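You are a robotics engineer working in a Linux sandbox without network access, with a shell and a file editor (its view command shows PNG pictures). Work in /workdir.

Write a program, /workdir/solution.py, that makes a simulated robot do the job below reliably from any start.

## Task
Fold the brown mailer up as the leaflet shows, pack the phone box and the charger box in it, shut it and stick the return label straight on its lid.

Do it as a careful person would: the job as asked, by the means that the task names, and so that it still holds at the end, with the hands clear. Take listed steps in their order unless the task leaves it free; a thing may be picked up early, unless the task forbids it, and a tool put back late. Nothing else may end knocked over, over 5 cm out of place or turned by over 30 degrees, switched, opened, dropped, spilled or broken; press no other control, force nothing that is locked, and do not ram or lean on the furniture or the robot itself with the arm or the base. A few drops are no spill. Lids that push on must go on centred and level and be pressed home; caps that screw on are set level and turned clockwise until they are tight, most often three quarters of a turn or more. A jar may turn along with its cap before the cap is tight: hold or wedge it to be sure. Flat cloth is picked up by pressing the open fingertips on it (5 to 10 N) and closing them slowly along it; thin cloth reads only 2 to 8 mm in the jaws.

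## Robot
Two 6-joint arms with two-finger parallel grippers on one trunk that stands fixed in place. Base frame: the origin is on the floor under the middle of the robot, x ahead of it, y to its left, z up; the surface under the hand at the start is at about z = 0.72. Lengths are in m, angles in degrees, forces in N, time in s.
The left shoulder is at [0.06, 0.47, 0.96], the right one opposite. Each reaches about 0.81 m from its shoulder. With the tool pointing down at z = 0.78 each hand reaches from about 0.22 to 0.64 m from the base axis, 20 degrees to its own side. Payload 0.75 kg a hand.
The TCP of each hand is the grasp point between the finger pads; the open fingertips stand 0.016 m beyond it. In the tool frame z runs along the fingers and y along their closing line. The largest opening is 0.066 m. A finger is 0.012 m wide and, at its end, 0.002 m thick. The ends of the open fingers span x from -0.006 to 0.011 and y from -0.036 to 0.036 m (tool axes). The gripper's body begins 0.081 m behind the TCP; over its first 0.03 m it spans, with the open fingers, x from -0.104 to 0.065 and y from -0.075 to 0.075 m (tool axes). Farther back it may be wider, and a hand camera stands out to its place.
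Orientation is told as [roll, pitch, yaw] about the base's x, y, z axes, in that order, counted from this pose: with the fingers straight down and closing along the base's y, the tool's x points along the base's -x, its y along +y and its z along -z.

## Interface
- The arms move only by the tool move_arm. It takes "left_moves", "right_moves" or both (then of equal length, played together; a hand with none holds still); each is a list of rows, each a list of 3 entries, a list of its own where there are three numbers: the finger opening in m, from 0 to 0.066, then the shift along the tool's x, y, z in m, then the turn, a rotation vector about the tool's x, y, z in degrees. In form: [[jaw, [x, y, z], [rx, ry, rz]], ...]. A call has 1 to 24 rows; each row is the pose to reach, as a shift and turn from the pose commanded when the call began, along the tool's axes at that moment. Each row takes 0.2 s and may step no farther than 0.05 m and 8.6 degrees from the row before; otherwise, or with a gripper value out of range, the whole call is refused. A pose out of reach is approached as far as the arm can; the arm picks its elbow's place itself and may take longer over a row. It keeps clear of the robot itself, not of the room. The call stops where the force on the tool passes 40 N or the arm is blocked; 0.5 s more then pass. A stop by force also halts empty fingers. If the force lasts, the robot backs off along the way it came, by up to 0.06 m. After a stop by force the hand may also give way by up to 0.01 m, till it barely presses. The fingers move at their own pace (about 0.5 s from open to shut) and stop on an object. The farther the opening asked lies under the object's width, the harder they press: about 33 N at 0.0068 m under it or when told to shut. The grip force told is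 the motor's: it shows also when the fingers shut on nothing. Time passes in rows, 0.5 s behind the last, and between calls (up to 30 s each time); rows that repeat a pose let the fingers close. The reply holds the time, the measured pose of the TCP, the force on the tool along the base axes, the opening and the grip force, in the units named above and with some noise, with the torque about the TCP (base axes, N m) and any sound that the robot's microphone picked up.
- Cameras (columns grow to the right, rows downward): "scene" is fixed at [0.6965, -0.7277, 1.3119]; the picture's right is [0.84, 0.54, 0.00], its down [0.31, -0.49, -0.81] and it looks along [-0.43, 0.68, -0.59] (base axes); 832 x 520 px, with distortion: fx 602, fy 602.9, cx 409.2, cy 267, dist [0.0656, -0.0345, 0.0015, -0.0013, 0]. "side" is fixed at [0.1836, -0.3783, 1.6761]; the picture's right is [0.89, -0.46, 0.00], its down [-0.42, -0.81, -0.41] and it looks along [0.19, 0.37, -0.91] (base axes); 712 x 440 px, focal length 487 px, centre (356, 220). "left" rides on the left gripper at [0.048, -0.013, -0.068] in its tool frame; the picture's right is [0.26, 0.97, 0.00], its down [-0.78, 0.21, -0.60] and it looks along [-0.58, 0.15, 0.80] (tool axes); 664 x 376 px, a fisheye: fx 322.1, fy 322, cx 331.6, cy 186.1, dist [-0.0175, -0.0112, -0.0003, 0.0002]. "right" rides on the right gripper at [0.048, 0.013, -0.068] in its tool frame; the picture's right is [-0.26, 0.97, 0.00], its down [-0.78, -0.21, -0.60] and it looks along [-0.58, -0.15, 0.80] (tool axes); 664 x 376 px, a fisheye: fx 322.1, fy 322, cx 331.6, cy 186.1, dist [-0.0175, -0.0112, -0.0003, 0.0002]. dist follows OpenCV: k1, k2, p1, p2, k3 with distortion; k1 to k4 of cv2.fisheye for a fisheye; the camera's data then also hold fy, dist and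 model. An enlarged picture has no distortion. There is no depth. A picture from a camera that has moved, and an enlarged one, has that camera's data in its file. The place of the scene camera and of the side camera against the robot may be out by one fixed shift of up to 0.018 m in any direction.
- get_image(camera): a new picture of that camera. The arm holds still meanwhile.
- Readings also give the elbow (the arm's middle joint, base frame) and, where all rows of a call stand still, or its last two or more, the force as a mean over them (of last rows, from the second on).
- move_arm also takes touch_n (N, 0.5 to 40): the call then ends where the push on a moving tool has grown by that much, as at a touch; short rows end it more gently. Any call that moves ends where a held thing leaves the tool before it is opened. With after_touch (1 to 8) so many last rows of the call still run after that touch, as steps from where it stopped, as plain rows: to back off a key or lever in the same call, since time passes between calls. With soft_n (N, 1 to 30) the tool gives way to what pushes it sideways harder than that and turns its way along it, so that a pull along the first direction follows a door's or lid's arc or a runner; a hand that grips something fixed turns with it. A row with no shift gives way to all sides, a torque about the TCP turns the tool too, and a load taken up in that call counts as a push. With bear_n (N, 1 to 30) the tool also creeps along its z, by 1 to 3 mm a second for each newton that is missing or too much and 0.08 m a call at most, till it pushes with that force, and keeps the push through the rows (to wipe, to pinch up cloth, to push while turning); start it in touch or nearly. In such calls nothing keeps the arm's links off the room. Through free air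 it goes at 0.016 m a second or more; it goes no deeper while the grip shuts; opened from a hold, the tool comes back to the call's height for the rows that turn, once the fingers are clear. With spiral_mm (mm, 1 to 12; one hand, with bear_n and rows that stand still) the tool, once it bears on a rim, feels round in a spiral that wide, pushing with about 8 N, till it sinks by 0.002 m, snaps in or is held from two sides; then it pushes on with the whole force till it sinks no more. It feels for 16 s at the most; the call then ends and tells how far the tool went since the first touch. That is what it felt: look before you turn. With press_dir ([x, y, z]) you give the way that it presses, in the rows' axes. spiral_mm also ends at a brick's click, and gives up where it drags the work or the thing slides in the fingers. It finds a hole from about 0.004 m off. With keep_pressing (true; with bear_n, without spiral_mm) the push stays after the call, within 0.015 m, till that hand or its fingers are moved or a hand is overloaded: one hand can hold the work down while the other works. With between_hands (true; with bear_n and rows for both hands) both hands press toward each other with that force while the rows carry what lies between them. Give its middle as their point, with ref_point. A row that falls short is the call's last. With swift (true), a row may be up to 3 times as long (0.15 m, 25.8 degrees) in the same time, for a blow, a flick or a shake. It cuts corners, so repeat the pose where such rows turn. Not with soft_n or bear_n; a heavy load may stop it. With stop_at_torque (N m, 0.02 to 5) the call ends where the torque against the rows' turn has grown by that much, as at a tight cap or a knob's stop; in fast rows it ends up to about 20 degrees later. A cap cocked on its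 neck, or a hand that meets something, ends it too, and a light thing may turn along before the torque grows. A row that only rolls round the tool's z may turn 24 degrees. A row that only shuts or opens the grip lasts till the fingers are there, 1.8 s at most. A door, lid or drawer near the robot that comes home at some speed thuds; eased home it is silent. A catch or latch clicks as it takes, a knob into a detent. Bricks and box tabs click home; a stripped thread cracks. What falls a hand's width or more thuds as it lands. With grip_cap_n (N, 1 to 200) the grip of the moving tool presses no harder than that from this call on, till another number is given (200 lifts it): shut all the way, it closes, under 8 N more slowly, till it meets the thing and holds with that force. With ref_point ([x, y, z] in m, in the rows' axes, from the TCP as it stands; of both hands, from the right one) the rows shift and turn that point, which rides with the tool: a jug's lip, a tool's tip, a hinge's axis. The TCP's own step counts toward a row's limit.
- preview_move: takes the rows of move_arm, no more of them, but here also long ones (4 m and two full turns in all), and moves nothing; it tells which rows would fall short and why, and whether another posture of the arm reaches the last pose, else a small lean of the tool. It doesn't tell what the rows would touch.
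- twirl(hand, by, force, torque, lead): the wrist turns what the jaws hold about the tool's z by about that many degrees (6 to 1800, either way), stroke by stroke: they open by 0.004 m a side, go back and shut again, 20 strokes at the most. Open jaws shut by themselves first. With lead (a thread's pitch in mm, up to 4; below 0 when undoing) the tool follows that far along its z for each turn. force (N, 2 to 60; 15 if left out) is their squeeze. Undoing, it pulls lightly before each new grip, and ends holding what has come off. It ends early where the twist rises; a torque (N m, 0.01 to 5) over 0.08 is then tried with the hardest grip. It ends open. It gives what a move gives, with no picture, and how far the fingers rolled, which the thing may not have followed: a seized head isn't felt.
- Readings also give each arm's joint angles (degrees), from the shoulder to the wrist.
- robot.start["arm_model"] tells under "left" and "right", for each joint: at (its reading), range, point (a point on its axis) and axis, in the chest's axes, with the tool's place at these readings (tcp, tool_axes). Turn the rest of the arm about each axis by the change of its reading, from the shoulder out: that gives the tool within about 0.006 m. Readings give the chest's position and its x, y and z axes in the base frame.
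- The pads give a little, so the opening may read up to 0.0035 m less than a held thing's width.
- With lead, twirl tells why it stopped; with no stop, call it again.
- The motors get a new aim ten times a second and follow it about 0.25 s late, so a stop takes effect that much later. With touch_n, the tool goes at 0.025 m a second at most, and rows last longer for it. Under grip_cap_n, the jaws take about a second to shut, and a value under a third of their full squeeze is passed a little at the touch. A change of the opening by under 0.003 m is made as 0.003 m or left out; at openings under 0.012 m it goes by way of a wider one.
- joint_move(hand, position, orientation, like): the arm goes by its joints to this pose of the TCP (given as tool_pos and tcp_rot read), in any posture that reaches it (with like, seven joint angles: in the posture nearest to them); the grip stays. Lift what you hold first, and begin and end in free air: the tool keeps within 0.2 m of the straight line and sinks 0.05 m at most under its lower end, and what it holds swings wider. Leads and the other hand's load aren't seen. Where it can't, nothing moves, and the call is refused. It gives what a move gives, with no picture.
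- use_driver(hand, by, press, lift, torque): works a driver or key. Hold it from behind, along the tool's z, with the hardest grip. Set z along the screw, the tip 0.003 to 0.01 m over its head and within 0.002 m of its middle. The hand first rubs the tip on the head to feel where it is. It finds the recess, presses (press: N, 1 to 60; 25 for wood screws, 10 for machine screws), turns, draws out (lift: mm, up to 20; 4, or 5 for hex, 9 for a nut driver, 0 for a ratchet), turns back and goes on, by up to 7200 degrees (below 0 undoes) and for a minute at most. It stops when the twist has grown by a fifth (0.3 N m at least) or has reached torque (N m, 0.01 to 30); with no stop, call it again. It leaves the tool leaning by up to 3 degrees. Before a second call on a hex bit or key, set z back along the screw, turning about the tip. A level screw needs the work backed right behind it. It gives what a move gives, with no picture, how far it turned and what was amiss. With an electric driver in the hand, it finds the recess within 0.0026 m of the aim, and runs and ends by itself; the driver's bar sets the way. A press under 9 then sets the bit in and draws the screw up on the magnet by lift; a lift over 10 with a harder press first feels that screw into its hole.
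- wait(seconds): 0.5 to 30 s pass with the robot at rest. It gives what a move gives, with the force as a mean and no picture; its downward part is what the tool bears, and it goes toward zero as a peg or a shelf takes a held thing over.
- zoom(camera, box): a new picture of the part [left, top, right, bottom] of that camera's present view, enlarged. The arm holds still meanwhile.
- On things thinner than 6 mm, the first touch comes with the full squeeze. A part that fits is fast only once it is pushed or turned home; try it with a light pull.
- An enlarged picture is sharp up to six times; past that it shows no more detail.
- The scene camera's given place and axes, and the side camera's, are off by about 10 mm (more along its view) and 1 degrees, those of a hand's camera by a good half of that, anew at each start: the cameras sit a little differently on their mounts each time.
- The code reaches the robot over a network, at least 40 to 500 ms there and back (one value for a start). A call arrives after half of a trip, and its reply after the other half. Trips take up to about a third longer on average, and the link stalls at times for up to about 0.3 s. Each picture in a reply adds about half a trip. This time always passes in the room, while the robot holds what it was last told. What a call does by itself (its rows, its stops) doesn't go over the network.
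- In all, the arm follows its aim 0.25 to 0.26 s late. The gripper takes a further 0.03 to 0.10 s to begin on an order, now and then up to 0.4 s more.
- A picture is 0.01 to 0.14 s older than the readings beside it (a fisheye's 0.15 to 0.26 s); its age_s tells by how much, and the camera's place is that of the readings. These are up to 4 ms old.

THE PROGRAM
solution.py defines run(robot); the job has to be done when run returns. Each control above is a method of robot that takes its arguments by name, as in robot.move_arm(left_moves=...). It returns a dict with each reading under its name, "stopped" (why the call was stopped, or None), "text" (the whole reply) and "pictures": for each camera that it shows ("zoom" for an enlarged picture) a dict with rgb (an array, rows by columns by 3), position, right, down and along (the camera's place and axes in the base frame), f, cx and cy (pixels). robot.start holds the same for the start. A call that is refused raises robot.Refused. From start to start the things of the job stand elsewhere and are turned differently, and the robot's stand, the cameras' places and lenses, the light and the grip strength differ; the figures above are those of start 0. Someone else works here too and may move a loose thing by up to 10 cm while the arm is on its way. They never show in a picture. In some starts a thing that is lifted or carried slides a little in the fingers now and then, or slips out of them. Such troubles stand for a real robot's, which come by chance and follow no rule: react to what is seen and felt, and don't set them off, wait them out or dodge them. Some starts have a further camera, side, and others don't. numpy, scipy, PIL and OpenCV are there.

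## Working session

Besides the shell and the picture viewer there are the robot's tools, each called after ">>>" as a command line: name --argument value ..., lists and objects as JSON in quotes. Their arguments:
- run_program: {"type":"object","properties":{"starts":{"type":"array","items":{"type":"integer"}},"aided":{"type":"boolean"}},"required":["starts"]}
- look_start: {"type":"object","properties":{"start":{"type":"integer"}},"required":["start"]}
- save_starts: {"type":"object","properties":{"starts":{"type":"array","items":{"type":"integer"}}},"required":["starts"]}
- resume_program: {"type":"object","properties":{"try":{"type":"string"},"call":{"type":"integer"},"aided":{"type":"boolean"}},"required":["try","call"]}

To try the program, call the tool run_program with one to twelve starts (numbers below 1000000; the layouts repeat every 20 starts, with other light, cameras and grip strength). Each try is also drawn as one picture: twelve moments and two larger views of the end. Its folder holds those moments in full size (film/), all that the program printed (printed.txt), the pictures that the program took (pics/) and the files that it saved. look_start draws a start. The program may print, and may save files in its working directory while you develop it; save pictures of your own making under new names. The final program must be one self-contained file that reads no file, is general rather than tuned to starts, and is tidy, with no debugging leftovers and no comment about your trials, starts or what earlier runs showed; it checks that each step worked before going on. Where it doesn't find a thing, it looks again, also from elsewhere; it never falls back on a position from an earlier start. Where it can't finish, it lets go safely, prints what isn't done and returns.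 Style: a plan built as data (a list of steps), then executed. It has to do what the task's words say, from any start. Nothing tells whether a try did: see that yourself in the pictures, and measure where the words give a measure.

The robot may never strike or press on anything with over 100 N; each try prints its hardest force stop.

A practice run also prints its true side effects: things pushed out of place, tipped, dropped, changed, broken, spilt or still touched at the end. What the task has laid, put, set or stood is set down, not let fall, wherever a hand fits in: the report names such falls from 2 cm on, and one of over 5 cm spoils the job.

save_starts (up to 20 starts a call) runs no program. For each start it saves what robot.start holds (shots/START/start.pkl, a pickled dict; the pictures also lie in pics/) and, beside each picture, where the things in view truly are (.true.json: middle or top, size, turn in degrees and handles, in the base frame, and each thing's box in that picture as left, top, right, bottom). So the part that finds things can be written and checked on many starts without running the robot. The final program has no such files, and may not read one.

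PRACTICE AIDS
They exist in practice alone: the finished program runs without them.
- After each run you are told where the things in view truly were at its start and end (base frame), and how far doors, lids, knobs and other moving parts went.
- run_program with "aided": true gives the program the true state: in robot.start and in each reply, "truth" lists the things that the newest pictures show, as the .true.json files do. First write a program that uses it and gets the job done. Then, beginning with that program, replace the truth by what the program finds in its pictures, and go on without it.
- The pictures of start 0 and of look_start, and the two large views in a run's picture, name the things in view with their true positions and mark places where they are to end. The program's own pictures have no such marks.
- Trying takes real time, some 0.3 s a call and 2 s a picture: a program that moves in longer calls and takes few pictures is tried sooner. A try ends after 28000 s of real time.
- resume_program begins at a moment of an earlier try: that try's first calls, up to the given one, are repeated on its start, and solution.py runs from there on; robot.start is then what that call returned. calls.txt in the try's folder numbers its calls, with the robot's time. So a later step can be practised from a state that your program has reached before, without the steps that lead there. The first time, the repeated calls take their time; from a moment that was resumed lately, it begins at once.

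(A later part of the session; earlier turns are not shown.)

```bash
cd /workdir; cat src/f_strokes.py
```

```text
# ---------------------------------------------------------------- strokes

class Way:
    """A waypoint of the left hand in the mailer's frame; the right hand takes its mirror image.

    The tip of one finger (1 or -1; 0 for the middle between them) lies at p when the fingers
    are jaw apart. grip is the opening asked for, and push the force that the tip is to exert.
    """

    def __init__(self, p, R, jaw=0, finger=0, grip=None, push=(0, 0, 0)):
        self.p, self.R, self.jaw, self.finger = np.array(p, float), R, jaw, finger
        self.grip, self.push = jaw if grip is None else grip, push

    def but(self, shift=(0, 0, 0), back=0, jaw=None, **changes):
        """The same waypoint without its push, shifted, drawn back along the fingers or otherwise changed."""
        way = Way(self.p + shift - back * self.R[:, 2], self.R, self.jaw, self.finger, self.grip)
        if jaw is not None:
            way.jaw = way.grip = jaw
        vars(way).update(changes)
        return way

    def offset(self, side):
        return TIP + [0, side * self.finger * (self.jaw / 2 + 1) / 1e3, 0]

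    def pose(self, side):
        M = np.diag([1., side, 1.])
        return at_tip(M @ self.p / 1e3, M @ self.R @ M, self.offset(side))


Move = namedtuple('Move', 'who verb ways options')
OWN, OTHER, BOTH = (1,), (-1,), (1, -1)
LOOKOUT = Way((0, 250, 170), lean(0, 0, 270), 66)
BYPASS = 245                                # a box in the hand passes the wings this far to the left
HOLD_FLAT = {'front': Way((35, 25, 2.8), lean(0, 25, 90), 50), 'back': Way((0, 207, 2.8), lean(0, 9, 90), 50)}
HOLD_BASE = Way((-12, 27, 3.2), lean(-4, 24, 200))
HOLD_WALL = Way((-15, 92, 61.5), lean(0, 36), push=(0, -3, 0))      # inward as well, lest the mailer tip


def move(verb, *ways, who=OWN, **options):
    """A stroke of one move. The verbs are those of the Driver; strokes are joined by adding them."""
    return [Move(who, verb, ways, options)]


def perch(way):
    """Where a hand turns to a waypoint's orientation, clear of everything."""
    return Way((-15, 195, 145), way.R, way.grip)


def reach(*ways, who=OWN, flip=False):
    """Come in from the perch through some waypoints."""
    return (move('turn', perch(ways[0]), who=who, flip=flip)
            + move('go', *ways, who=who, step=25, hold=1) + move('settle', who=who))


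def leave(*ways, who=OWN):
    """Go out through some waypoints to the perch."""
    return move('go', *ways, perch(ways[-1]), who=who, step=30) + move('relax', who=who)


def touch(way, force, who=OWN):
    """Lower a fingertip onto a surface, and count heights from there."""
    return (move('go', way.but(), who=who, step=4) + move('go', way.but(push=(0, 0, -force)), who=who, hold=1)
            + move('ground', who=who))


def press(way, force, who=OWN):
    """Come down on a surface and keep pressing on it."""
    return (reach(way.but((0, 10, 95)), way.but((0, 0, 7)), who=who) + touch(way, min(force, 7), who)
            + move('go', way.but(push=way.push - force * UP), who=who, hold=1) + move('arrive', who=who, within=8))


def skim(start, end, flip):
    """Feel for the table beside a raised flap, and slide a fingertip under the flap just clear of the table."""
    return (reach(start.but((0, 0, 64)), start.but((0, 0, 6)), flip=flip) + touch(start, 4)
            + move('go', start.but((0, 0, 4)), hold=1) + move('settle') + move('go', end.but((0, 0, 4)), step=5))


def release(way, who=OWN):
    return move('go', way.but(), way.but((0, 0, 12)), who=who, step=10) + leave(way.but((0, 10, 95)), who=who)


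def held(stroke, hold, force):
    """A stroke during which the other hand holds the mailer down."""
    return stroke[:1] + press(hold, force, OTHER) + stroke[1:] + release(hold, OTHER)


def mirrored(stroke):
    return [step._replace(who=tuple(-w for w in step.who)) for step in stroke]


def on_panel(name, point, **angles):
    """A point of the flat blank, and its panel's axes, with the mailer folded to these angles."""
    frame = fold(angles)[name]
    return apply(frame, point), frame[:3, :3]


def tow_by_pressing(u, v, *slopes):
    """Slide the flat blank under the fingertips of both hands."""
    enter, part = [], []
    for who, slope in zip((OWN, OTHER), slopes):
        way = Way((u, v, CARD), lean(15, slope, 270))
        enter += press(way, 11, who)
        part += release(way, who)
    return enter + move('tow', who=BOTH, drag=5, slip=0.12, step=5, turn=1.5) + part


def tow_by_wall(angle, slope):
    """Slide the mailer by its front wall."""
    p, R = on_panel('front', (-100, 45, 0), front=angle)[0], ry(rad(max(angle, 91)))
    free = Way(p, R @ tool((-np.cos(rad(slope)), np.sin(rad(slope)), 0), UP), 30)
    grip = free.but(jaw=0)
    return (reach(free.but(back=70), free.but(back=22)) + move('go', free, step=8, hold=1) + move('go', grip, hold=4)
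            + move('feel', least=0.5, most=6) + move('go', grip.but((0, 0, 2))) + move('tow', step=7, turn=2)
            + move('settle') + move('go', free, hold=3) + leave(free.but(back=70)))


def tow_by_corners(slope):
    """Slide the folded mailer with the fingers of each hand astride one of two opposite corners."""
    enter, part = [], []
    for who, end in ((OWN, 1), (OTHER, -1)):
        outward = np.array([end, 1, 0]) / np.sqrt(2)
        astride = Way((58 * end, 99.5, 45) - 9 * outward, lean(0, slope, 270 - 45 * end), 34)
        free = astride.but(22 * outward)
        enter += reach(free.but((0, 25, 70)), free, who=who) + move('go', astride, who=who, step=5, hold=1)
        part += move('go', free, who=who, step=8) + leave(free.but((0, 25, 70)), who=who)
    return enter + move('tow', who=BOTH, squeeze=6, step=5, turn=1.5) + part


def tow_options(angles):
    """The (stroke, side) options for towing the mailer as it is folded, the best one first."""
    if angles['lid'] > 30:
        return [(tow_by_corners(slope), side) for slope in (25, 35) for side in (1, -1)]
    if angles['front'] > 60:
        return [(tow_by_wall(angles['front'], slope), side) for slope in (8, 24) for side in (1, -1)]
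    return [(tow_by_pressing(*point, *slopes), 1) for point in ((85, 120), (30, 125), (170, 110))
            for slopes in ((8, 8), (0, 22), (22, 0), (22, 22))]


def pinch_stroke(u, edge, top=30, spin=0):
    """One fingertip bears on the card while the other takes a flap by its edge and raises it."""
    finger = 1 if spin else -1
    ways = [Way((u, edge - 62, CARD), lean(0, -a, spin), 61 - 5 * (a / 50) ** 2, finger, push=(0, 0, -9))
            for a in (-2.4, 0, 3, 7, 12, 18, 24, 30, 36) if a <= top]
    end = ways[-1].but(jaw=66)
    return (press(ways[0].but(jaw=66), 9) + move('pinch', *ways)
            + move('go', end.but((0, 0, 12)), step=5, grip_cap_n=200) + leave(end.but((0, 15, 90))))


# The wall's angle, its ear's bend, and how far the hand is turned toward the wall's top.
WALL_KEYS = {'front': ((45, 36, 26), (70, 20, 42), (90, 0, 47), (105, -7, 47), (120, -13, 47),
                       (135, -18, 47), (152, -26, 47), (164, -33, 47)),
             'back': ((45, 26, 24), (70, 12, 30), (90, 0, 30), (105, -5, 30), (120, -12, 30),
                      (135, -19, 30), (152, -28, 30))}


def ear_grip(wall, angle, bend, turn):
    """The grip on a wall's ear."""
    sign = 1 if wall == 'back' else -1
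    wrist = np.array([sign * np.sin(rad(turn)), np.cos(rad(turn)), 0])
    p, R = on_panel(wall + '_earL', np.array([sign * 86, 120, -2.4]) - 6 * wrist,
                    **{wall: angle, wall + '_earL': bend})
    return Way(p, R @ tool(wrist, -UP), 3, 1, grip=0, push=(0, 0, min(0, 90 - angle) / 15))


def take_flat_wall(wall, turn):
    """Slide a finger under a wall's raised ear, grip the ear and start the wall upward."""
    grip = ear_grip(wall, 0, 46, turn)
    out = unit(-grip.R[:, 2] * [1, 1, 0])
    under = [Way(grip.p * [1, 1, 0] + out * d + UP, grip.R, 66, 1) for d in (43, 5)]
    rising = ear_grip(wall, 20, 44 if wall == 'front' else 39, turn + (WALL_KEYS[wall][0][2] - turn) / 3)
    return (skim(*under, wall == 'back') + move('go', grip.but(grip=3), step=5) + move('go', grip, hold=3)
            + move('feel', least=0.5, most=6),
            move('go', rising, *[ear_grip(wall, *key) for key in WALL_KEYS[wall][:2]], step=8, turn=5))


def take_standing_wall(wall, angle, bend):
    """Grip the ear of a wall that is part of the way up."""
    grip = ear_grip(wall, angle, bend, WALL_KEYS[wall][1][2])
    open_ = grip.but(jaw=36, finger=0)
    return (reach(open_.but(back=50), open_, flip=wall == 'back') + move('go', grip, hold=4)
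            + move('feel', least=0.5, most=6), [])


def wall_stroke(wall, take, rise):
    """Take a wall by its ear, bend it well past upright and let the crease set."""
    over = [ear_grip(wall, *key) for key in WALL_KEYS[wall][2:]]
    free = over[0].but(jaw=30, finger=0)
    return held(take + rise + move('go', *over, step=8, turn=5, hold=2) + move('dwell', seconds=30)
                + move('go', *over[-2::-1], step=8, turn=6) + move('go', free, hold=2) + leave(free.but(back=50)),
                HOLD_FLAT[wall], 12)


# The sweeping fingertip (u, v, z), the opening and any extra slant, on the way in and on the way out.
EAR_KEYS = {'back': (((60, 131, 26, 8, 0.07), (41, 127, 29, 22), (28, 116, 33, 38), (22, 100, 37, 47),
                      (23, 86, 33, 47), (30, 74, 26, 35), (40, 66, 22, 24), (47, 65, 21, 16)),
                     ((43, 65, 21, 16), (37, 66, 22, 21), (27, 74, 24, 29), (21, 84, 26, 32), (21, 94, 28, 46))),
            'front': (((62, 131, 22, 8, 0.07), (41, 127, 26, 22), (28, 116, 31, 38), (22, 100, 36, 48),
                       (23, 86, 33, 48), (30, 74, 26, 33), (41, 67, 22, 18), (48, 65, 22, 11)),
                      ((41, 65, 22, 11), (34, 67, 22, 18), (26, 74, 24, 26), (21, 84, 26, 31), (21, 94, 28, 46)))}


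def ear_way(wall, u, v, z, jaw, slant=0.):
    """The fingers astride a wall's corner, with the inner one's tip u from the mailer's middle."""
    sign, wrist = (1, (slant - 0.24, 0.8, 0.55)) if wall == 'back' else (-1, (slant, 0.7, 0.7))
    return Way((sign * u, v, z), tool(wrist, np.array([1., 0, 0])), jaw, -sign)


def ear_stroke(wall, angle, bend):
    """One finger sweeps an ear round and squeezes it to its wall; the other backs the wall."""
    sign = 1 if wall == 'back' else -1
    corner = on_panel(wall + '_earL', (sign * 100, 146.5, 0), **{wall: angle, wall + '_earL': min(bend, 0)})[0]
    first = ear_way(wall, max(abs(corner[0]), 58) + 23, 134, 28, 4, 0.16)
    inward, outward = ([ear_way(wall, *key) for key in keys] for keys in EAR_KEYS[wall])
    return (reach(first.but(back=50), first, flip=True) + move('go', *inward, step=10, hold=2)
            + move('go', *outward, step=12) + leave(outward[-1].but(back=70)))


def upright_stroke(wall):
    """The outer finger pushes a wall that leans outward upright."""
    slant = 0.2 if wall == 'back' else 0
    wide, narrow = (ear_way(wall, 22, 86, 36, jaw, slant) for jaw in (62, 31))
    free = ear_way(wall, *EAR_KEYS[wall][1][-1])
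    return (reach(wide.but(back=70), wide.but(back=25), flip=True) + move('go', wide, step=8, hold=1)
            + move('go', narrow, hold=10) + move('go', free, step=3) + leave(free.but(back=70)))


def lift_stroke():
    """Slide a finger under a flat side and raise it."""
    R = lean(8, 45, 180)
    under = [Way((-28, v, 1), R, 50, -1) for v in (232, 207)]
    lift = [Way((-28, 98 + r * np.cos(rad(a)), r * np.sin(rad(a))), R, 50, -1)
            for a, r in ((15, 105), (35, 103), (55, 102), (75, 100), (95, 97), (108, 93))]
    return (skim(*under, True) + move('go', *lift, step=15, hold=1) + move('go', *lift[-2:2:-1], step=20)
            + leave(lift[3].but(back=50)))


# The rolling fingertip (v, z), the hand's lean, the opening, and the force outward and downward.
ROLL_KEYS = {'over': ((196, 76, 38, 16, 0, 0), (168, 74, 38, 16, 0, 0), (142, 82, 38, 16, 0, 0),
                      (118, 85, 38, 24, 0, 0), (100, 85, 38, 36, -1, 0), (88, 81, 36, 44, -3, 2),
                      (81, 72, 33, 42, -3, 5), (81, 63, 30, 33, -2, 8)),
             'ease': ((80, 61, 26, 30, 0, 2), (71, 59, 22, 38, 0, 1), (68, 53, 20, 42, 0, 3)),
             'again': ((138, 95, 42, 66, 0, 0), (88, 88, 45, 66, 0, 0), (66, 85, 45, 66, 0, 0), (53, 77, 40, 62, 0, 0),
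                       (57, 61, 30, 50, 0, 2), (62, 50, 20, 42, 0, 3)),
             'down': ((67, 45, 15, 38, 0, 4), (67, 34, 10, 32, 0, 5), (71, 23, 3, 30, 1, 2), (80, 21, -2, 26, 3, -4))}


def roll_stroke(creased=False):
    """Push a raised side upright, roll its inner wall over, and squeeze and draw it into the slots.

    If the inner wall hangs inward already, it is the outer finger that pushes the side upright.
    """
    def squeeze(slope, z, force, grip=0):
        return Way((-28, 90, z), lean(9, slope, 180), 8.4, 1, grip=grip, push=(0, 0, -force))

    def draw(grip):
        return (move('go', squeeze(-2, 18, grip - 1), hold=8, grip_cap_n=grip)
                + move('go', squeeze(-2, 18, 2), squeeze(-2, 18, 0, 14), hold=2))

    over, ease, again, down = ([Way((-28, v, z), lean(9, slope, 180), jaw, 1, push=(0, out, -force))
                                for v, z, slope, jaw, out, force in keys] for keys in ROLL_KEYS.values())
    first, *ways = again if creased else over
    stroke = reach(first.but((0, 10, 45)), first, flip=True) + move('go', *ways, step=7, turn=4, hold=2)
    if not creased:
        stroke += move('dwell', seconds=10) + move('go', *ease, step=5, hold=1)
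    rocking = sum((move('go', squeeze(*key), turn=3, hold=2)
                   for key in ((-2, 24, -2, 24), (-2, 25, -3), (7, 25, -3), (1, 24, -2))), [])
    stroke += (move('go', *down, step=6, hold=1) + move('go', squeeze(1, 23, -4), step=4, hold=3)
               + 3 * move('if', test=lambda drive, arm: arm.width > 0.0096, then=rocking) + draw(13))
    for grip in (19, 25, 25):
        anew = move('go', squeeze(-2, 29, 0, 14), hold=1) + move('go', squeeze(-2, 29, 0), hold=5, grip_cap_n=grip)
        stroke += move('if', test=lambda drive, arm: not drive.clicks, then=anew + draw(grip))
    free = Way((-28, 78, 19), lean(9, 0, 180), 36, 1)
    return (stroke + move('go', free, step=4, hold=2, grip_cap_n=200)
            + leave(free.but((0, 0, 75)), free.but((0, 40, 100), R=over[0].R)))


def seat_stroke(force=25):
    """Press on a rolled wall so that its tabs click home."""
    way = Way((-24, 89.5, 62), lean(-6, 3, 270))
    return press(way, force) + move('dwell', seconds=1) + release(way)


def pick_ways(R):
    """In a frame under a box's middle: where the hand's camera sees the box, and where the hand grips it."""
    return Way(18 * UP - R @ (-47, 0, 99), R, 66), Way((0, 0, 4 + 33 * abs(R[2, 1])), R, 66)


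def holding(width):
    return move('feel', least=width - 6, most=width + 4)


def pick_stroke(R, width):
    """Grip a box that lies on the table, and lift it."""
    above, way = pick_ways(R)
    return (move('go', above, way.but((0, 0, 30)), step=20, hold=1) + move('settle') + move('go', way, step=8, hold=1)
            + move('arrive', within=11) + move('settle') + move('go', way.but(grip=0), hold=4) + holding(width)
            + move('go', way.but((0, 0, 30), grip=0), above.but(grip=0), step=15, hold=1) + holding(width))


def slide_stroke(slope, shift):
    """Press on a box and slide it by a shift, in a frame under its middle."""
    start = Way((0, 0, 18), lean(slope))
    end, above = start.but(shift), (50 * np.sin(rad(slope)), 0, 120)
    return (move('turn', start.but(above), flip=False) + move('go', start.but((0, 0, 12)), step=15, hold=1)
            + move('settle') + move('go', start, start.but(push=(0, 0, -5)), step=4, hold=1)
            + move('go', end.but(push=(0, 0, -5)), step=6, hold=1)
            + move('go', end, end.but((0, 0, 12)), end.but(above), step=12) + move('relax'))


def return_stroke(R, beside):
    """Set the box in the hand back where it was taken from."""
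    above, way = pick_ways(R)
    return (move('turn', beside.but(grip=0), flip=False) + move('go', above.but(grip=0), way.but((0, 0, 30), grip=0))
            + move('go', way.but((0, 0, 2), grip=0), step=6, hold=1) + move('go', way, hold=3)
            + move('go', way.but((0, 0, 30)), above, beside))


def put_stroke(way):
    """Set the box in the hand down inside the mailer."""
    beside, above = (way.but(p=np.array(p, float)) for p in ((-30, BYPASS, 110), (-20, 0, 110)))
    opening = way.jaw + 6
    free = way.but(jaw=opening)
    return (move('turn', beside, flip=False) + holding(way.jaw) + move('go', above, way.but(back=65), step=15, hold=1)
            + move('arrive', within=14) + move('settle') + holding(way.jaw)
            + move('go', way.but(back=22), step=8, hold=1) + move('arrive', within=14) + move('settle')
            + move('go', way, step=3, hold=1) + move('go', free, hold=3) + move('go', free.but(back=60), step=10)
            + move('go', above.but(jaw=opening), beside.but(jaw=opening), step=30) + move('relax'))


# For each box: where it is put, gripped across its width or, turned by a quarter, across its length.
PUTS = {'phone': [Way((8, 0, 10), lean(-12, 0, 270), 58, grip=0)],
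        'charger': [Way((0, 0, 27), lean(-11, 0, 270), 40, grip=0), Way((1, 0, 28), lean(-12, 0, 270), 56, grip=0)]}


def wing_grip(lid, wing, jaw=3, grip=0):
    """The grip on a wing of the lid."""
    p, R = on_panel('wingL', (195.3, 115.2, 0), back=88, lid=lid, wingL=wing)
    return Way(p, R @ tool((np.cos(rad(8)), np.sin(rad(8)), 0), -UP), jaw, grip=grip)


def on_lid(lid, R, r=92, v=20):
    """The fingertips on the outside of the lid, r from its hinge."""
    return Way(on_panel('lid', (115.3 + r, v, -2.5), back=91, lid=lid)[0], R)


def wing_stroke(lid=0, left=0, right=0):
    """Fold both wings in, and lower the lid until the side walls hold them."""
    off, downward = wing_grip(48, 93, 16, 16), [on_lid(a, lean(8, 28, 270)) for a in (48, 58, 68, 78, 88)]

    def take(who, wing):
        open_ = wing_grip(lid, wing, 50, 50)
        return (move('turn', open_.but((0, 25, 0), back=90), who=who, flip=False)
                + move('go', open_.but(back=30), open_, who=who, step=15, hold=1) + move('settle', who=who)
                + move('go', wing_grip(lid, wing), who=who, hold=5) + move('feel', who=who, least=0.5, most=6))

    def let_go(who):
        return (move('go', off, who=who, hold=2) + move('go', off.but(back=25), who=who, step=10)
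                + move('go', off.but((0, 25, 50), back=25), who=who, step=20) + move('relax', who=who))

    inward = [wing_grip(0, a) for a in range(16, 97, 16) if a > min(left, right, 90)]
    return (take(OWN, left) + take(OTHER, right) + move('go', *inward, who=BOTH, step=8, turn=6, hold=1)
            + move('go', *[wing_grip(a, 96) for a in range(8, 49, 8)], who=BOTH, step=8, turn=4, hold=2)
            + let_go(OWN) + move('go', downward[0].but((5, 90, 60)), downward[0].but((15, 0, 15)), step=20, hold=1)
            + move('go', downward[0], step=6, hold=1) + let_go(OTHER)
            + move('go', off.but((0, 110, 60), back=25), who=OTHER) + press(HOLD_WALL, 15, OTHER)
            + move('go', *downward[1:], downward[-1].but(push=(0, 0, -4)), step=6, hold=2) + move('dwell', seconds=5)
            + move('go', downward[3], downward[1], step=8) + leave(downward[1].but((0, 10, 60)))
            + release(HOLD_WALL, OTHER))


def tuck_grip(lid, tuck, jaw=3, grip=0):
    """The grip on the end of the tuck flap."""
    p, R = on_panel('tuck', (253.1, 72, 0), back=91, lid=lid, tuck=tuck)
    return Way(p, R @ tool((0, 1, 0), UP), jaw, grip=grip)


def flap_stroke(lid, tuck, there, back, flip):
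    """Take the tuck flap from the side, and lead it there and back through (lid, tuck) angles."""
    lid = max(lid - 8, min(lid, 52))        # a lid that lies low may yet spring up
    open_, free = tuck_grip(lid, tuck, 66, 66), tuck_grip(*back[-1], 14, 14)
    return (reach(open_.but((0, 0, 25), back=70), open_.but(back=30), open_, flip=flip)
            + move('go', tuck_grip(lid, tuck), hold=5) + move('feel', least=0.5, most=6)
            + move('go', *[tuck_grip(*key) for key in there], step=6, turn=5, hold=1) + move('dwell', seconds=8)
            + move('go', *[tuck_grip(*key) for key in back], step=6, turn=5) + move('go', free, hold=3)
            + move('go', free.but(back=25), step=8) + leave(free.but((0, 0, 25), back=70)))


def reopen_stroke(lid, tuck):
    """Raise the lid again, so that the wings can be taken."""
    keys = [(angle, tuck) for angle in range(50, -11, -10) if angle < lid - 8]
    return flap_stroke(lid, tuck, keys, [(angle, tuck) for angle in (5, 20)], flip=False)


def crease_stroke(lid, tuck):
    """Bend the tuck flap past square."""
    keys = [key for key in ((54, 22), (44, 45), (37, 68), (34, 90), (34, 110)) if key[1] > tuck + 10]
    return flap_stroke(lid, tuck, keys, [(40, 80), (44, 62)], flip=True)


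def corner_grip(lid, tuck, jaw, s, inward, down, v=-42):
    """One fingertip on the tuck flap, s from its crease, and the other on the lid."""
    p = on_panel('tuck', (225.1 + s, v, -2.5), back=91, lid=lid, tuck=tuck)[0]
    hinge = on_lid(lid, DOWN, 0, v).p
    d = unit(on_lid(lid, DOWN, 50, v).p - hinge)
    foot = (p - hinge) @ d
    q = hinge + d * (foot - np.sqrt(jaw ** 2 - norm(p - hinge) ** 2 + foot ** 2))
    return Way(p, lean(-deg(np.arctan2(q[2] - p[2], q[0] - p[0])), 24, 270), jaw, -1, push=(inward, 0, -down))


def tuck_stroke():
    """Squeeze the tuck flap under the lid and steer its edge in behind the front wall."""
    ways = [corner_grip(*key) for key in (
        (46, 58, 66, 40, 0, 0), (50, 76, 66, 42, 0.5, 0), (52, 92, 62, 42, 1, 0), (53, 108, 56, 40, 1.5, 0),
        (53, 122, 50, 38, 2, 0), (59, 119, 48, 33, 1.5, 1), (65, 114, 48, 28, 1, 2), (70, 108, 50, 24, 1, 4),
        (76, 101, 52, 19, 0, 5))]
    free = ways[-1].but((-8, 0, 3), jaw=66)
    return (reach(ways[0].but((0, 60, 50)), ways[0].but((0, 0, 15)))
            + move('go', *ways[:5], step=5, turn=4, hold=2) + move('settle')
            + move('go', *ways[5:], step=4, turn=3, hold=2) + move('relax')
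            + move('go', free, step=5, hold=1) + leave(free.but((0, 0, 55)), free.but((0, 80, 65))))


def shut_stroke(force=15):
    """Press the lid down."""
    ways = [on_lid(a, lean(0, 14, 270), v=0) for a in (66, 70, 80, 89)]
    return (reach(ways[0].but((0, 20, 55)), ways[0].but((0, 0, 15))) + move('go', *ways[1:], step=5, hold=1)
            + move('go', ways[-1].but(push=(0, 0, -force)), hold=3) + release(ways[-1]))


# How the label is held: the hand's turn from the label's axis, and where the fingertips lie on it.
Hold = namedtuple('Hold', 'turn u v')
LABEL_END = 31                              # u and v count from this far before the label's middle


def label_grip(p, slope, hold, jaw):
    """The label's near end, at p, between fingers that lie one above the other."""
    R = ry(rad(slope)) @ rx(rad(max(0, hold.turn - 60) / 3))
    wrist = -np.cos(rad(hold.turn)), np.sin(rad(hold.turn)), 0
    return Way(p + R @ (hold.u, hold.v, 0), R @ tool(wrist, -UP), jaw)


def aside(way, distance):
    """A waypoint drawn back, on the level, from the label."""
    return way.but(-distance * unit(way.R[:, 2] * [1, 1, 0]))


def peel_stroke(hold, slope, flip):
    """Take the label by the end that overhangs the feeder, in a frame under the label's middle."""
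    way = label_grip((-LABEL_END, 0, 74.5 + 10 * np.tan(rad(slope))), slope, hold, 28)
    before = aside(way, 26)
    return (move('turn', before.but((0, 0, 80)), flip=flip) + move('go', before, step=15, hold=1) + move('settle')
            + move('go', way, step=8, hold=1) + move('settle') + move('go', way.but(jaw=0), hold=5)
            + move('go', way.but((0, 0, 25), jaw=0), step=5) + move('go', way.but((0, 0, 90), jaw=0), step=15))


def show_stroke(hold, flip, v=22):
    """Hold the label over the lid, and bring the other hand's camera to face it."""
    way, viewer = label_grip((-15, v, 136), 38, hold, 0), Way((70, -v + 5, 165), lean(-6, 22, 180), 66)
    return (move('turn', way.but((0, 0, 25)), flip=flip) + move('go', way, step=12, hold=1) + move('settle')
            + move('turn', viewer.but((-30, 150, 0)), who=OTHER, flip=False) + move('go', viewer, who=OTHER, hold=1))


def stick_stroke(hold, v=22):
    """Lay the label on the lid, far end first; the other hand pins it while the fingers slide out."""
    ways = [label_grip((u, v, 61 + max(z, hold.turn / 4.5)), slope, hold, 0) for u, z, slope in (
        (-15, 75, 38), (-15, 50, 38), (-19, 40, 37), (-24, 28, 35), (-28, 16, 33), (-30, 10, 32))]
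    pin, free = Way((22, -v, 61), lean(12, 25, 270)), ways[-1].but(jaw=10)
    return (move('go', Way((40, 150, 165), lean(-6, 22, 180), 66), who=OTHER)
            + move('go', *ways[:2], step=12, hold=1) + move('settle')
            + move('go', *ways[2:], step=4, hold=1) + press(pin, 9, OTHER) + move('go', free, hold=4)
            + move('go', aside(free, 24), step=3, hold=1) + move('go', aside(free, 28).but((0, 0, 70)), step=15)
            + release(pin, OTHER))


def smooth_stroke(v=22):
    """Dab the label down all over with both fingertips."""
    dabs = [Way((0, v + across, 61), lean(0, 15, 270), jaw)
            for jaw, across in ((18, 15), (18, -15), (58, -15), (58, 15))]
    stroke = reach(dabs[0].but((0, 0, 60)), dabs[0].but((0, 0, 8)))
    for dab in dabs:
        stroke += move('go', dab.but((0, 0, 8)), dab, dab.but(push=(0, 0, -10)), step=6, hold=2)
        stroke += move('go', dab, dab.but((0, 0, 10)), step=8)
    return stroke + leave(dabs[-1].but((0, 0, 70)))
```

```bash
cd /workdir; cat src/h_job.py
```

```text
# ---------------------------------------------------------------- the job

TAG = {1: 'L', -1: 'R'}
ROLLED = {'outer': 89.5, 'top': 90, 'inner': 89.5, 'front_ear': 89.5, 'back_ear': 89.5}
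PACKED_TOP = {'phone': 0.021, 'charger': 0.039}
LID_TOP = 0.061
FINISH = (0.39, 0.)                         # where the mailer lies best once its walls stand
FINISHING = wing_stroke() + mirrored(show_stroke(Hold(0, 0, 0), False) + stick_stroke(Hold(0, 0, 0)))
SURE = 0.7                                  # the likeness from which a thing counts as seen
SEARCH = ((0.45, 0.25), (0.33, 0.33), (0.56, 0.3), (0.54, 0.1), (0.3, 0.12), (0.42, -0.05))
Grasp = namedtuple('Grasp', 'cost frame R put')


class Job:
    """What is known of the table, and the steps of the work."""

    def __init__(self, robot):
        self.robot, self.drive = robot, Driver(robot)
        self.arms = self.drive.arms
        self.box, self.angles, self.locked = planar(0.31, 0, 0), dict.fromkeys(HINGES, 0.), set()
        self.things, self.bounds, self.achieved, self.expected = {}, None, set(), {}
        self.doubted, self.hold, self.flips = set(), None, ()

    # Looking.

    def lookout(self, side, rise=0):
        """Bring a hand to where it is out of the way and its camera sees the mailer."""
        x, y, yaw = xy_yaw(self.box)
        frame = planar(np.clip(x, 0.31, 0.44), np.clip(y, -0.16, 0.16), np.clip(yaw, -0.2, 0.2))
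        self.drive.perform(move('turn', LOOKOUT.but((0, 0, rise)), flip=False), side, frame)

    def both_views(self):
        for side in TAG:
            self.lookout(side)
        return self.drive.photos(*self.arms.values())

    def look(self, **expected):
        """See where the mailer and the loose boxes lie and how the mailer is folded. Returns the views."""
        free = [name for name in HINGES if name not in self.locked]
        expected = {name: angle for name, angle in expected.items() if name in free}
        for _ in range(3):
            views, before = self.both_views(), self.box
            tracker = Tracker(views, self.box, self.angles, expected,
                              [name for name in free if name in expected or abs(self.angles[name]) > 3])
            x = tracker.follow()
            if tracker.misfit(x) > 0.015:
                box, angles = tracker.unpack(x)
                tracker = Tracker(views, self.box, self.angles, expected, free)
                x = tracker.search(np.r_[xy_yaw(box), [angles[name] for name in free]])
            self.box, angles = tracker.unpack(x)
            if tracker.misfit(x) < 0.05:
                self.angles = angles
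                if apart(self.box, before)[0] < 0.04:
                    self.notice(views)
                    return views
        raise Trouble('the mailer does not look as it should')

    def note(self, name, T):
        self.things[name] = Thing(T, SIZES[name])
        if name == 'label':
            self.things['feeder'] = Thing(T @ pose([0.043, 0, 0]), (0.118, 0.12, 0.075))

    def notice(self, views):
        """Keep track of the loose boxes from afar. Half hidden, a box may seem turned about its mark."""
        for name in PACKED_TOP.keys() - self.achieved - self.doubted:
            likeness, T = best_spot(views, name, TABLE + SIZES[name][2], (0.45, 0.25), 0.3)
            if likeness > SURE and not self.inside(T):
                known, mark = self.things.get(name), np.r_[MARKS[name][0].outline.mean(0) / 1e3, 0]
                if not known or apart(T, known.pose)[0] < 0.02 or norm(apply(T, mark) - apply(known.pose, mark)) > 0.02:
                    self.note(name, T)

    def inside(self, T):
        return (np.abs((inv(self.box) @ T)[:2, 3]) < (0.05, 0.085)).all()

    def peer(self, side, point, z):
        """A view of a point from high above."""
        out = (np.r_[point, 0] - shoulder(side)) * (1, 1, 0)
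        height = TABLE + 0.235 - z
        tips = shoulder(side) * (1, 1, 0) + unit(out) * np.clip(norm(out) - 0.6 * height, 0.2, 0.47) + (z + height) * UP
        arm = self.arms[side]
        self.drive.swing(arm, Aim(at_tip(tips, rz(np.arctan2(out[1], out[0])) @ DOWN), 0.066, np.zeros(3)))
        return self.drive.photos(arm)[0]

    def find(self, name):
        """Look for a thing where it was last seen, and then all over its side of the table."""
        side, z = -1 if name == 'label' else 1, TABLE + SIZES[name][2]
        hints = [self.things[name].pose[:2, 3]] if name in self.things else []
        self.lookout(side, 65)
        for hint in hints + [np.multiply(point, (1, side)) for point in SEARCH]:
            for _ in range(2):
                likeness, T = spot(self.peer(side, hint, z), name, z, hint, 0.22)
                if likeness < SURE or self.inside(T):
                    break
                if norm(T[:2, 3] - hint) < 0.03:
                    self.note(name, T)
                    return self.lookout(side, 65)
                hint = T[:2, 3]
        self.lookout(side, 65)
        raise Trouble(f'the {name} is not to be seen')

    # Making room and working.

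    def make_room(self, options, ideal, fee=25, handicap=6, errand=None, **folds):
        """Lay the mailer where one of the (stroke, side) options has room, and return its index."""
        def plan(things):
            planner = Planner(self.arms, things, self.bounds, errand)
            return planner, planner.best(sweeps, tows, xy_yaw(self.box), np.r_[ideal, 0], fee, handicap)

        def obstacle(cost):
            """A loose box that is worth sliding out of the way, and the shift."""
            for name in sorted(PACKED_TOP.keys() & self.things.keys()):
                planner, choice = plan([thing for other, thing in self.things.items() if other != name])
                needs, now = [(sweeps[choice.option], choice.place)], xy_yaw(self.box)
                if choice.tow is not None:
                    needs += [(tows[choice.tow], place) for place in np.linspace(now, choice.place, 5)]
                extra, shift = planner.parking(self.things[name], Sweep([], 1, self.angles), now, needs)
                if choice.cost + extra + 25 < cost:
                    return name, shift

        sweeps = [Sweep(stroke, side, self.angles, {**self.angles, **folds}) for stroke, side in options]
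        holds = tow_options(self.angles)
        tows = [Sweep(stroke, side, self.angles) for stroke, side in holds]
        for fee in (fee, fee + 25, fee + 50, fee + 80, np.inf):
            choice = plan(list(self.things.values()))[1]
            if choice.cost > 70 and errand is None and fee < np.inf and (found := obstacle(choice.cost)):
                self.slide(*found)
                self.look()
                choice = plan(list(self.things.values()))[1]
            if choice.tow is None:
                return choice.option
            goal = planar(*choice.place, self.box[2, 3])
            self.drive.perform(*holds[choice.tow], self.box, goal)
            self.box = goal
            self.look()

    def effort(self, stroke, side, frame):
        """The cost of a stroke away from the mailer, as to reach, the robot's stand and the table."""
        sweep, place = Sweep(stroke, side), xy_yaw(frame)
        return (4 * shortfall(sweep.leeway(place, self.arms), 7)
                + 3 * shortfall(sweep.margins(place[None], self.bounds)[0, 0], 8))

    @staticmethod
    def errand(stroke, side, frame):
        return apply(frame, Sweep(stroke, side).points / 1e3)

    def slide(self, name, shift):
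        """Slide a box over the table with the left hand."""
        self.find(name)
        T = self.things[name].pose
        frames = [planar(*T[:2, 3], azimuth) for azimuth in (self.outward(name), 0)]
        options = [(slope, slide_stroke(slope, shift @ frame[:3, :3] * 1e3), frame)
                   for frame in frames for slope in range(-60, 41, 10)]
        _, stroke, frame = min(options, key=lambda key: self.effort(key[1], 1, key[2]) + abs(key[0] + 20) / 10)
        if self.locked:
            self.make_room([([], 1)], FINISH, errand=self.errand(stroke, 1, frame))
        self.drive.perform(stroke, 1, frame)
        self.note(name, pose(shift) @ T)
        self.find(name)

    def work(self, stroke, side, **expected):
        """Play a stroke, and look at what it has done."""
        self.expected = expected
        self.drive.perform(stroke, side, self.box)
        return self.look(**expected)

    def folded(self, **least):
        return all(self.angles[name] >= angle for name, angle in least.items())

    def withdraw(self, arm, let_go=True):
        """Draw a hand back, up and to its own side, leaning it if reach demands. Tell whether it is out."""
        def go(*tips, **options):
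            aims = [Aim(at_tip(p, R), jaw, np.zeros(3)) for p in tips]
            return self.drive.attempt(self.drive.move, {arm: aims}, step=15, **options)

        def is_high():
            return apply(arm.pose(), TIP)[2] > TABLE + 0.11

        def gap():
            return max(0, BYPASS / 1e3 - arm.side * apply(inv(self.box) @ arm.pose(), TIP)[1])

        for tilt in (0, 0, 12, 24):
            if is_high() and gap() < 0.07:
                break
            arm.relax()
            tip, R, jaw = apply(arm.pose(), TIP), arm.pose()[:3, :3], arm.row.aim.jaw
            if let_go and arm.grip > 3 and arm.width > 0.001:
                jaw = min(0.066, arm.width + 0.012)
            go(tip + 0.002 * UP, hold=2, grip_cap_n=200)
            back = tip - 0.05 * R[:, 2]
            above = np.r_[back[:2], max(back[2], TABLE + 0.14)]
            R = rot(rad(tilt) * unit(np.cross(tip - shoulder(arm.side), UP))) @ R
            if go(back, above) and is_high():
                go(above + arm.side * gap() * self.box[:3, 1])
        return is_high()

    def back_off(self):
        """Draw both hands out of the work, the one that holds it down last. Tell whether they are out."""
        return all([self.withdraw(arm) for arm in sorted(self.arms.values(), key=lambda arm: norm(arm.row.aim.push))])

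    # The steps.

    def survey(self):
        """Find the flat blank, and calibrate the arms and their cameras on it."""
        for arm in self.arms.values():
            arm.calibration = np.zeros(21)
            arm.stay(0.066)
        views = self.both_views()
        self.box, share = find_blank(views)
        if share < 0.5:
            self.box, share = find_blank(views + [View(self.robot.get_image(camera='scene')['pictures']['scene'])])
        views = []
        for side, arm in self.arms.items():
            for T in survey_poses(side, self.box[1, 3]):
                self.drive.move({arm: [Aim(T, 0.066, np.zeros(3))]}, step=45, turn=8)
                views += self.drive.photos(arm)
            self.lookout(side)
        for least in (0, 5):
            sightings = [(view, seen) for view in views if (seen := sight_blank(view, self.box)) is not None]
            counts = [sum(view.arm is arm for view, _ in sightings) for arm in self.arms.values()]
            if not sightings or min(counts) < least:
                raise Trouble('the blank is not where it was first seen')
            self.box, misses = calibrate(self.arms, sightings, self.box)
        fitted = self.box
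        for arm in self.arms.values():
            arm.stay(0.066)
        self.look()
        if np.percentile(misses, 80) > 0.002 or apart(fitted, self.box)[0] > 0.004:
            raise Trouble('the views of the blank do not agree')
        self.achieved.add('survey')

    def find_things(self):
        """Find the boxes and the label, and from their places the free part of the table."""
        for name in SIZES.keys() - self.things.keys():
            self.find(name)
        blank = apply(self.box, card_points({}) / 1e3)
        self.bounds = Bounds(min(RIGHT_Y, self.things['label'].pose[1, 3] - 0.015),
                             max(blank[:, 1].max(), *(thing.rim()[:, 1].max() for thing in self.things.values())),
                             max(PLATFORM_X, blank[:, 0].min()) + 0.03)

    def raise_wall(self, wall):
        """Pinch an ear of a wall up, and raise the wall by it."""
        ears = {side: f'{wall}_ear{TAG[side]}' for side in TAG}
        if self.angles[wall] > 35:
            pinch = []
            takes = [(take_standing_wall(wall, self.angles[wall], self.angles[ears[side]]), side) for side in TAG]
        else:
            pinch = pinch_stroke(82 if wall == 'back' else -80, 146.5)
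            turns = (10, -8) if wall == 'back' else (-10,)
            takes = [(take_flat_wall(wall, turn), side) for side in TAG for turn in turns]
        options = [(pinch + wall_stroke(wall, *take), side) for take, side in takes]
        take, side = takes[self.make_room(options, (0.32, 0.04), **{wall: 150})]
        if pinch:
            self.work(pinch, side, **{ears[side]: 12})
            if self.angles[ears[side]] < 6:
                raise Trouble('the ear has not come up')
        self.work(wall_stroke(wall, *take), side, **{wall: 86, ears[side]: -3, ears[-side]: -10})

    def loosen_side(self, side):
        """Bend the edge of a flat side up, so that a finger fits under it."""
        stroke = pinch_stroke(-20, 220.2, 36, 180)
        self.make_room([(stroke, side)], (0.35, 0.04 * side))
        self.work(stroke, side, **{'inner' + TAG[side]: 11})

    def fold_ears(self, side):
        """Fold in those ears of one side that still stand out, one at a time."""
        def stroke(walls):
            sweeps = (ear_stroke(wall, self.angles[wall], self.angles[ears[wall]]) for wall in walls)
            return held(sum(sweeps, []), HOLD_BASE, 20)

        ears = {wall: f'{wall}_ear{TAG[side]}' for wall in ('back', 'front')}
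        walls = [wall for wall, ear in ears.items() if self.angles[ear] < 76]
        for k, wall in enumerate(walls):
            ahead = [stroke(walls[k:]) + lift_stroke() + roll_stroke()] * (side > 0) + [stroke(walls[k:])]
            self.make_room([(option, side) for option in ahead + [stroke([wall])]], (0.355, 0.03 * side), handicap=35)
            self.work(stroke([wall]), side, **{ears[wall]: 86})

    def lift_side(self, side):
        """Raise a side from the table. A leaning wall is set upright first, as its ear would be in the way."""
        def make_room(stroke):
            options = [(held(stroke + ahead, HOLD_BASE, 20), side) for ahead in (roll_stroke(), [])]
            self.make_room(options, (0.355, 0.03 * side), 50 if side > 0 else 25, 35)

        for wall in ('back', 'front'):
            if self.angles[wall] < 84.5:
                make_room(upright_stroke(wall) + lift_stroke())
                self.work(held(upright_stroke(wall), HOLD_BASE, 20), side, **{wall: 87})
        make_room(lift_stroke())
        self.work(held(lift_stroke(), HOLD_BASE, 20), side, **{'outer' + TAG[side]: 48})

    def roll_side(self, side):
        """Roll a side over its ears, and press its tabs home."""
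        def upright():
            return self.drive.clicks or self.folded(**{outer: 80}) and self.angles[top] + self.angles[inner] > 155

        rolled = {name + TAG[side]: angle for name, angle in ROLLED.items()}
        outer, top, inner, *ears = rolled
        if not upright():
            if not self.folded(**{outer: 25}):
                if not self.folded(**dict.fromkeys(ears, 60)):
                    self.fold_ears(side)
                self.lift_side(side)
            roll = held(roll_stroke(self.angles[top] + self.angles[inner] > 75), HOLD_BASE, 20)
            self.make_room([(roll + seat_stroke(), side)], (0.355, 0.03 * side), 50)
            self.work(roll, side, **rolled)
        for force in (25, 32):
            if not upright():
                raise Trouble('the inner wall has not stayed down')
            self.work(seat_stroke(force), side, **rolled)
            if self.drive.clicks:
                break
        if upright():
            if self.locked:
                rolled.update(front=89.3, back=89.3)
            self.angles.update(rolled)
            self.locked.update(rolled)

    def outward(self, name):
        """The direction (radians) in which a thing lies from the left shoulder."""
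        return np.arctan2(*(self.things[name].pose[:3, 3] - shoulder(1))[1::-1])

    def grasps(self, name):
        """Ways to take a box, leaning as far as reach demands."""
        (x, y, yaw), azimuth = xy_yaw(self.things[name].pose), self.outward(name)
        to_read = inv(self.arms[1].error(self.arms[1].q))
        for quarter, put in enumerate(PUTS[name]):
            frame = planar(x, y, azimuth + (yaw + (quarter + 1) * np.pi / 2 - azimuth) % np.pi - np.pi / 2)
            toward = np.sign(frame[:3, :3].T @ rz(azimuth) @ (0, -1, 0))
            for pitch, roll in product(range(0, 13, 4), (0, 4, 8)):
                R = ry(rad(pitch) * toward[1]) @ rx(rad(roll) * toward[0]) @ DOWN
                spare = min(leeway(postures(1, to_read @ frame @ way.pose(1))[0]) for way in pick_ways(R))
                yield Grasp(4 * shortfall(spare, 5) + 0.5 * pitch + roll + 6 * quarter, frame, R, put)

    def grasp(self, name):
        return min(self.grasps(name), key=lambda grasp: grasp.cost)

    def draw_near(self, name):
        """Bring a box within easy reach of the left hand, and clear of the robot's stand."""
        for _ in range(3):
            x = self.things[name].pose[0, 3]
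            if x < 0.265:
                self.slide(name, np.array([0.3 - x, 0, 0]))
            elif self.grasp(name).cost > 32:
                self.slide(name, rz(self.outward(name)) @ (-0.07, 0, 0))

    def bypass(self, grasp):
        """The waypoint, in a grasp's frame, by which the hand keeps clear of the mailer's wing."""
        above, to_box = pick_ways(grasp.R)[0], inv(self.box) @ grasp.frame
        return above.but(to_box[1, :3] * max(0, BYPASS - apply(to_box, above.p / 1e3)[1] * 1e3))

    def sight_box(self, name, grasp):
        """Bring the left hand over a box, and return the grasp shifted to where the box lies now."""
        beside, above, before = self.bypass(grasp), pick_ways(grasp.R)[0], self.things[name].pose
        self.drive.perform(move('turn', beside, flip=False) + move('go', above), 1, grasp.frame)
        likeness, T = spot(self.drive.photos(self.arms[1])[0], name, TABLE + SIZES[name][2], grasp.frame[:2, 3], 0.06)
        if likeness < 0.6 or apart(T, before)[0] > 0.02 or abs(askew(T, before)) > 15:
            self.drive.perform(move('go', beside), 1, grasp.frame)
            self.doubted.add(name)
            self.find(name)
            raise Trouble(f'the {name} box has moved')
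        self.note(name, T)
        return grasp._replace(frame=planar(*T[:2, 3], xy_yaw(grasp.frame)[2] + rad(askew(T, before))))

    def is_packed(self, name, views):
        likeness, T = best_spot(views, name, self.box[2, 3] + PACKED_TOP[name], self.box[:2, 3], 0.1)
        return likeness > (0.5 if name == 'phone' else 0.65) and self.inside(T)

    def put_back(self, grasp):
        """If the left hand still holds a box, set it down where it was taken from."""
        arm = self.arms[1]
        if arm.width > 0.03 and arm.grip > 5 and self.withdraw(arm, let_go=False):
            self.drive.perform(return_stroke(grasp.R, self.bypass(grasp)), 1, grasp.frame)

    def pack(self, name):
        """Set a box down in the mailer, and see that it lies there."""
        if not self.is_packed(name, self.look()):
            self.draw_near(name)
            grasp = self.grasp(name)
            errand = self.errand(pick_stroke(grasp.R, grasp.put.jaw), 1, grasp.frame)
            self.make_room([(put_stroke(grasp.put) + FINISHING, 1)], FINISH, errand=errand)
            grasp = self.sight_box(name, grasp)
            fetch = pick_stroke(grasp.R, grasp.put.jaw) + move('go', self.bypass(grasp).but(grip=0))
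            try:
                self.drive.perform(fetch, 1, grasp.frame)
                self.drive.perform(put_stroke(grasp.put), 1, self.box)
            except (Trouble, self.robot.Refused):
                self.put_back(grasp)
                raise
            if not self.is_packed(name, self.look()) and self.drive.attempt(self.find, name):
                raise Trouble(f'the {name} box lies outside the mailer')
        self.achieved.add(name)
        del self.things[name]

    def wings_in(self):
        return self.folded(lid=36, wingL=72, wingR=72)

    def fold_wings(self):
        """Fold the wings in and lower the lid; a lid that came down without them is raised first."""
        self.make_room([(FINISHING, 1)], FINISH)
        if self.folded(lid=42):
            stroke = held(reopen_stroke(self.angles['lid'], self.angles['tuck']), HOLD_WALL, 20)
            self.work(stroke, 1, lid=33, wingL=85, wingR=85)
        stroke = wing_stroke(*(self.angles[name] for name in ('lid', 'wingL', 'wingR')))
        self.work(stroke, 1, lid=65, wingL=88, wingR=88)

    def crease_tuck(self):
        """Crease the tuck flap, with the wings in."""
        def stroke():
            return crease_stroke(self.angles['lid'], self.angles['tuck'])

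        if not self.wings_in():
            self.fold_wings()
        if not self.wings_in():
            raise Trouble('the wings have not stayed in')
        self.make_room([(held(stroke() + tuck_stroke(), HOLD_WALL, 20), 1)], FINISH)
        self.work(held(stroke(), HOLD_WALL, 20), 1, lid=46, tuck=59)

    def tuck_in(self):
        """Steer the tuck flap in behind the front wall."""
        if self.angles['lid'] > 54 or not self.wings_in():
            self.crease_tuck()
        self.work(held(tuck_stroke(), HOLD_WALL, 20), 1, lid=78, tuck=99)

    def tucked_in(self):
        return self.folded(lid=64, tuck=80) or self.folded(lid=78)

    def shut_lid(self):
        """Press the lid home, once its flap is in."""
        if not self.tucked_in():
            self.tuck_in()
        if self.tucked_in():
            self.work(shut_stroke(), 1, lid=91, tuck=88)

    def label_skew(self, views):
        """The angle (degrees) by which the label lies askew on the lid; None if it is not there."""
        likeness, T = best_spot(views, 'stuck label', self.box[2, 3] + LID_TOP, self.box[:2, 3], 0.08)
        return askew(T, self.box) if likeness > 0.55 else None

    def sight_label(self, hold):
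        """See with the left hand's camera how the right hand really holds the label."""
        hand = self.arms[-1].pose()
        normal = hand[:3, 1] * np.sign(hand[2, 1])
        between_fingers = pose(apply(hand, TIP), np.c_[hand[:3, 2], np.cross(normal, hand[:3, 2]), normal])
        level, view = planar(0.4, 0, 0), self.drive.photos(self.arms[1])[0]
        view.as_read, view.arm = level @ inv(between_fingers) @ view.pose(), None
        middle = apply(level, rz(-rad(hold.turn)) @ (LABEL_END - hold.u, hold.v, 0) / 1e3)
        likeness, T = spot(view, 'label', TABLE, middle, 0.03)
        if likeness > 0.45:
            u, v, turn = xy_yaw(inv(T) @ level) * (1e3, 1e3, deg(1))
            if abs(turn - hold.turn) < 30:
                return Hold(turn, u + LABEL_END, -v)
        return hold

    def peel_label(self):
        """Take the label from the feeder, by the grip that suits the right arm best."""
        def cost(hold, slope, flip):
            stroke = peel_stroke(hold, slope, flip)
            return (self.effort(stroke, -1, frame) + 3 * shortfall(Sweep(stroke, -1).points[:, 2].min(), 30)
                    + 0.3 * hold.turn + abs(slope - 22))

        frame = planar(*xy_yaw(self.things['label'].pose))
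        holds = [Hold(turn, 0, turn / 4.5) for turn in range(0, 91, 15)]
        hold, slope, flip = min(product(holds, (16, 22, 28, 34), (False, True)), key=lambda key: cost(*key))
        peel = peel_stroke(hold, slope, flip)
        options = [(show_stroke(hold, flip) + stick_stroke(hold) + smooth_stroke(), -1) for flip in (False, True)]
        flipped = bool(self.make_room(options, FINISH, errand=self.errand(peel, -1, frame)))
        self.hold, self.flips = hold, (flipped, not flipped)
        self.drive.perform(peel, -1, frame)

    def lay_label(self):
        """Take the label from the feeder, unless it still clings to the fingers, and lay it on the lid."""
        if self.drive.attempt(self.find, 'label'):
            self.peel_label()
        if not any(self.drive.attempt(self.drive.perform, show_stroke(self.hold, flip), -1, self.box)
                   for flip in self.flips):
            raise Trouble('the label cannot be brought to the lid')
        return self.work(stick_stroke(self.sight_label(self.hold)), -1)

    def stick_label(self):
        """Lay the label on the lid, press it on and see how straight it lies."""
        if self.label_skew(self.look()) is None and self.label_skew(self.lay_label()) is None:
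            raise Trouble('the label is not on the lid')
        skew = self.label_skew(self.work(smooth_stroke(), -1))
        if skew is None:
            raise Trouble('the label has not stayed on the lid')
        if abs(skew) > 5:
            print(f'The label lies {abs(skew):.0f} degrees askew.')
        self.achieved.add('label')

    def carry_out(self, step):
        """Try a step until it is done, and tell whether it is."""
        self.drive.clicks = 0
        for _ in range(step.tries):
            if step.done(self):
                break
            self.expected = {}
            try:
                step.act(self, *step.arguments)
            except (Trouble, self.robot.Refused) as trouble:
                print(f'While trying to {step.title}: {trouble}')
                if not self.back_off():
                    return False
                if 'survey' in self.achieved:
                    self.drive.attempt(self.look, **self.expected)
        return step.done(self)


Step = namedtuple('Step', 'title act arguments done tries', defaults=(5,))
PLAN = [
    Step('find the mailer', Job.survey, (), lambda job: 'survey' in job.achieved),
    Step('find the boxes and the label', Job.find_things, (), lambda job: job.bounds is not None, 2),
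    Step('raise the front wall', Job.raise_wall, ('front',), lambda job: job.folded(front=79)),
    Step('raise the back wall', Job.raise_wall, ('back',), lambda job: job.folded(back=78)),
    Step('loosen the left side', Job.loosen_side, (1,), lambda job: job.folded(innerL=6)),
    Step('loosen the right side', Job.loosen_side, (-1,), lambda job: job.folded(innerR=6)),
    Step('fold the right ears in', Job.fold_ears, (-1,), lambda job: job.folded(front_earR=76, back_earR=76), 6),
    Step('fold the left ears in', Job.fold_ears, (1,), lambda job: job.folded(front_earL=76, back_earL=76), 6),
    Step('lift the left side', Job.lift_side, (1,), lambda job: job.folded(outerL=25)),
    Step('roll the left side over', Job.roll_side, (1,), lambda job: 'topL' in job.locked),
    Step('lift the right side', Job.lift_side, (-1,), lambda job: job.folded(outerR=25)),
    Step('roll the right side over', Job.roll_side, (-1,), lambda job: 'topR' in job.locked),
    Step('pack the phone box', Job.pack, ('phone',), lambda job: 'phone' in job.achieved, 6),
    Step('pack the charger box', Job.pack, ('charger',), lambda job: 'charger' in job.achieved, 6),
    Step('fold the wings in', Job.fold_wings, (), lambda job: job.folded(lid=45) and job.wings_in()),
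    Step('crease the tuck flap', Job.crease_tuck, (), lambda job: job.folded(tuck=45)),
    Step('tuck the flap in', Job.tuck_in, (), Job.tucked_in),
    Step('shut the lid', Job.shut_lid, (), lambda job: job.folded(lid=86, tuck=50), 4),
    Step('stick the label on', Job.stick_label, (), lambda job: 'label' in job.achieved, 3),
]


def run(robot):
    """Carry out the plan, and say what is left undone."""
    job = Job(robot)
    for k, step in enumerate(PLAN):
        if not job.carry_out(step):
            job.back_off()
            print('Not done: ' + '; '.join(step.title for step in PLAN[k:]) + '.')
            return
    print('The mailer is folded, packed, shut and labelled.')
```

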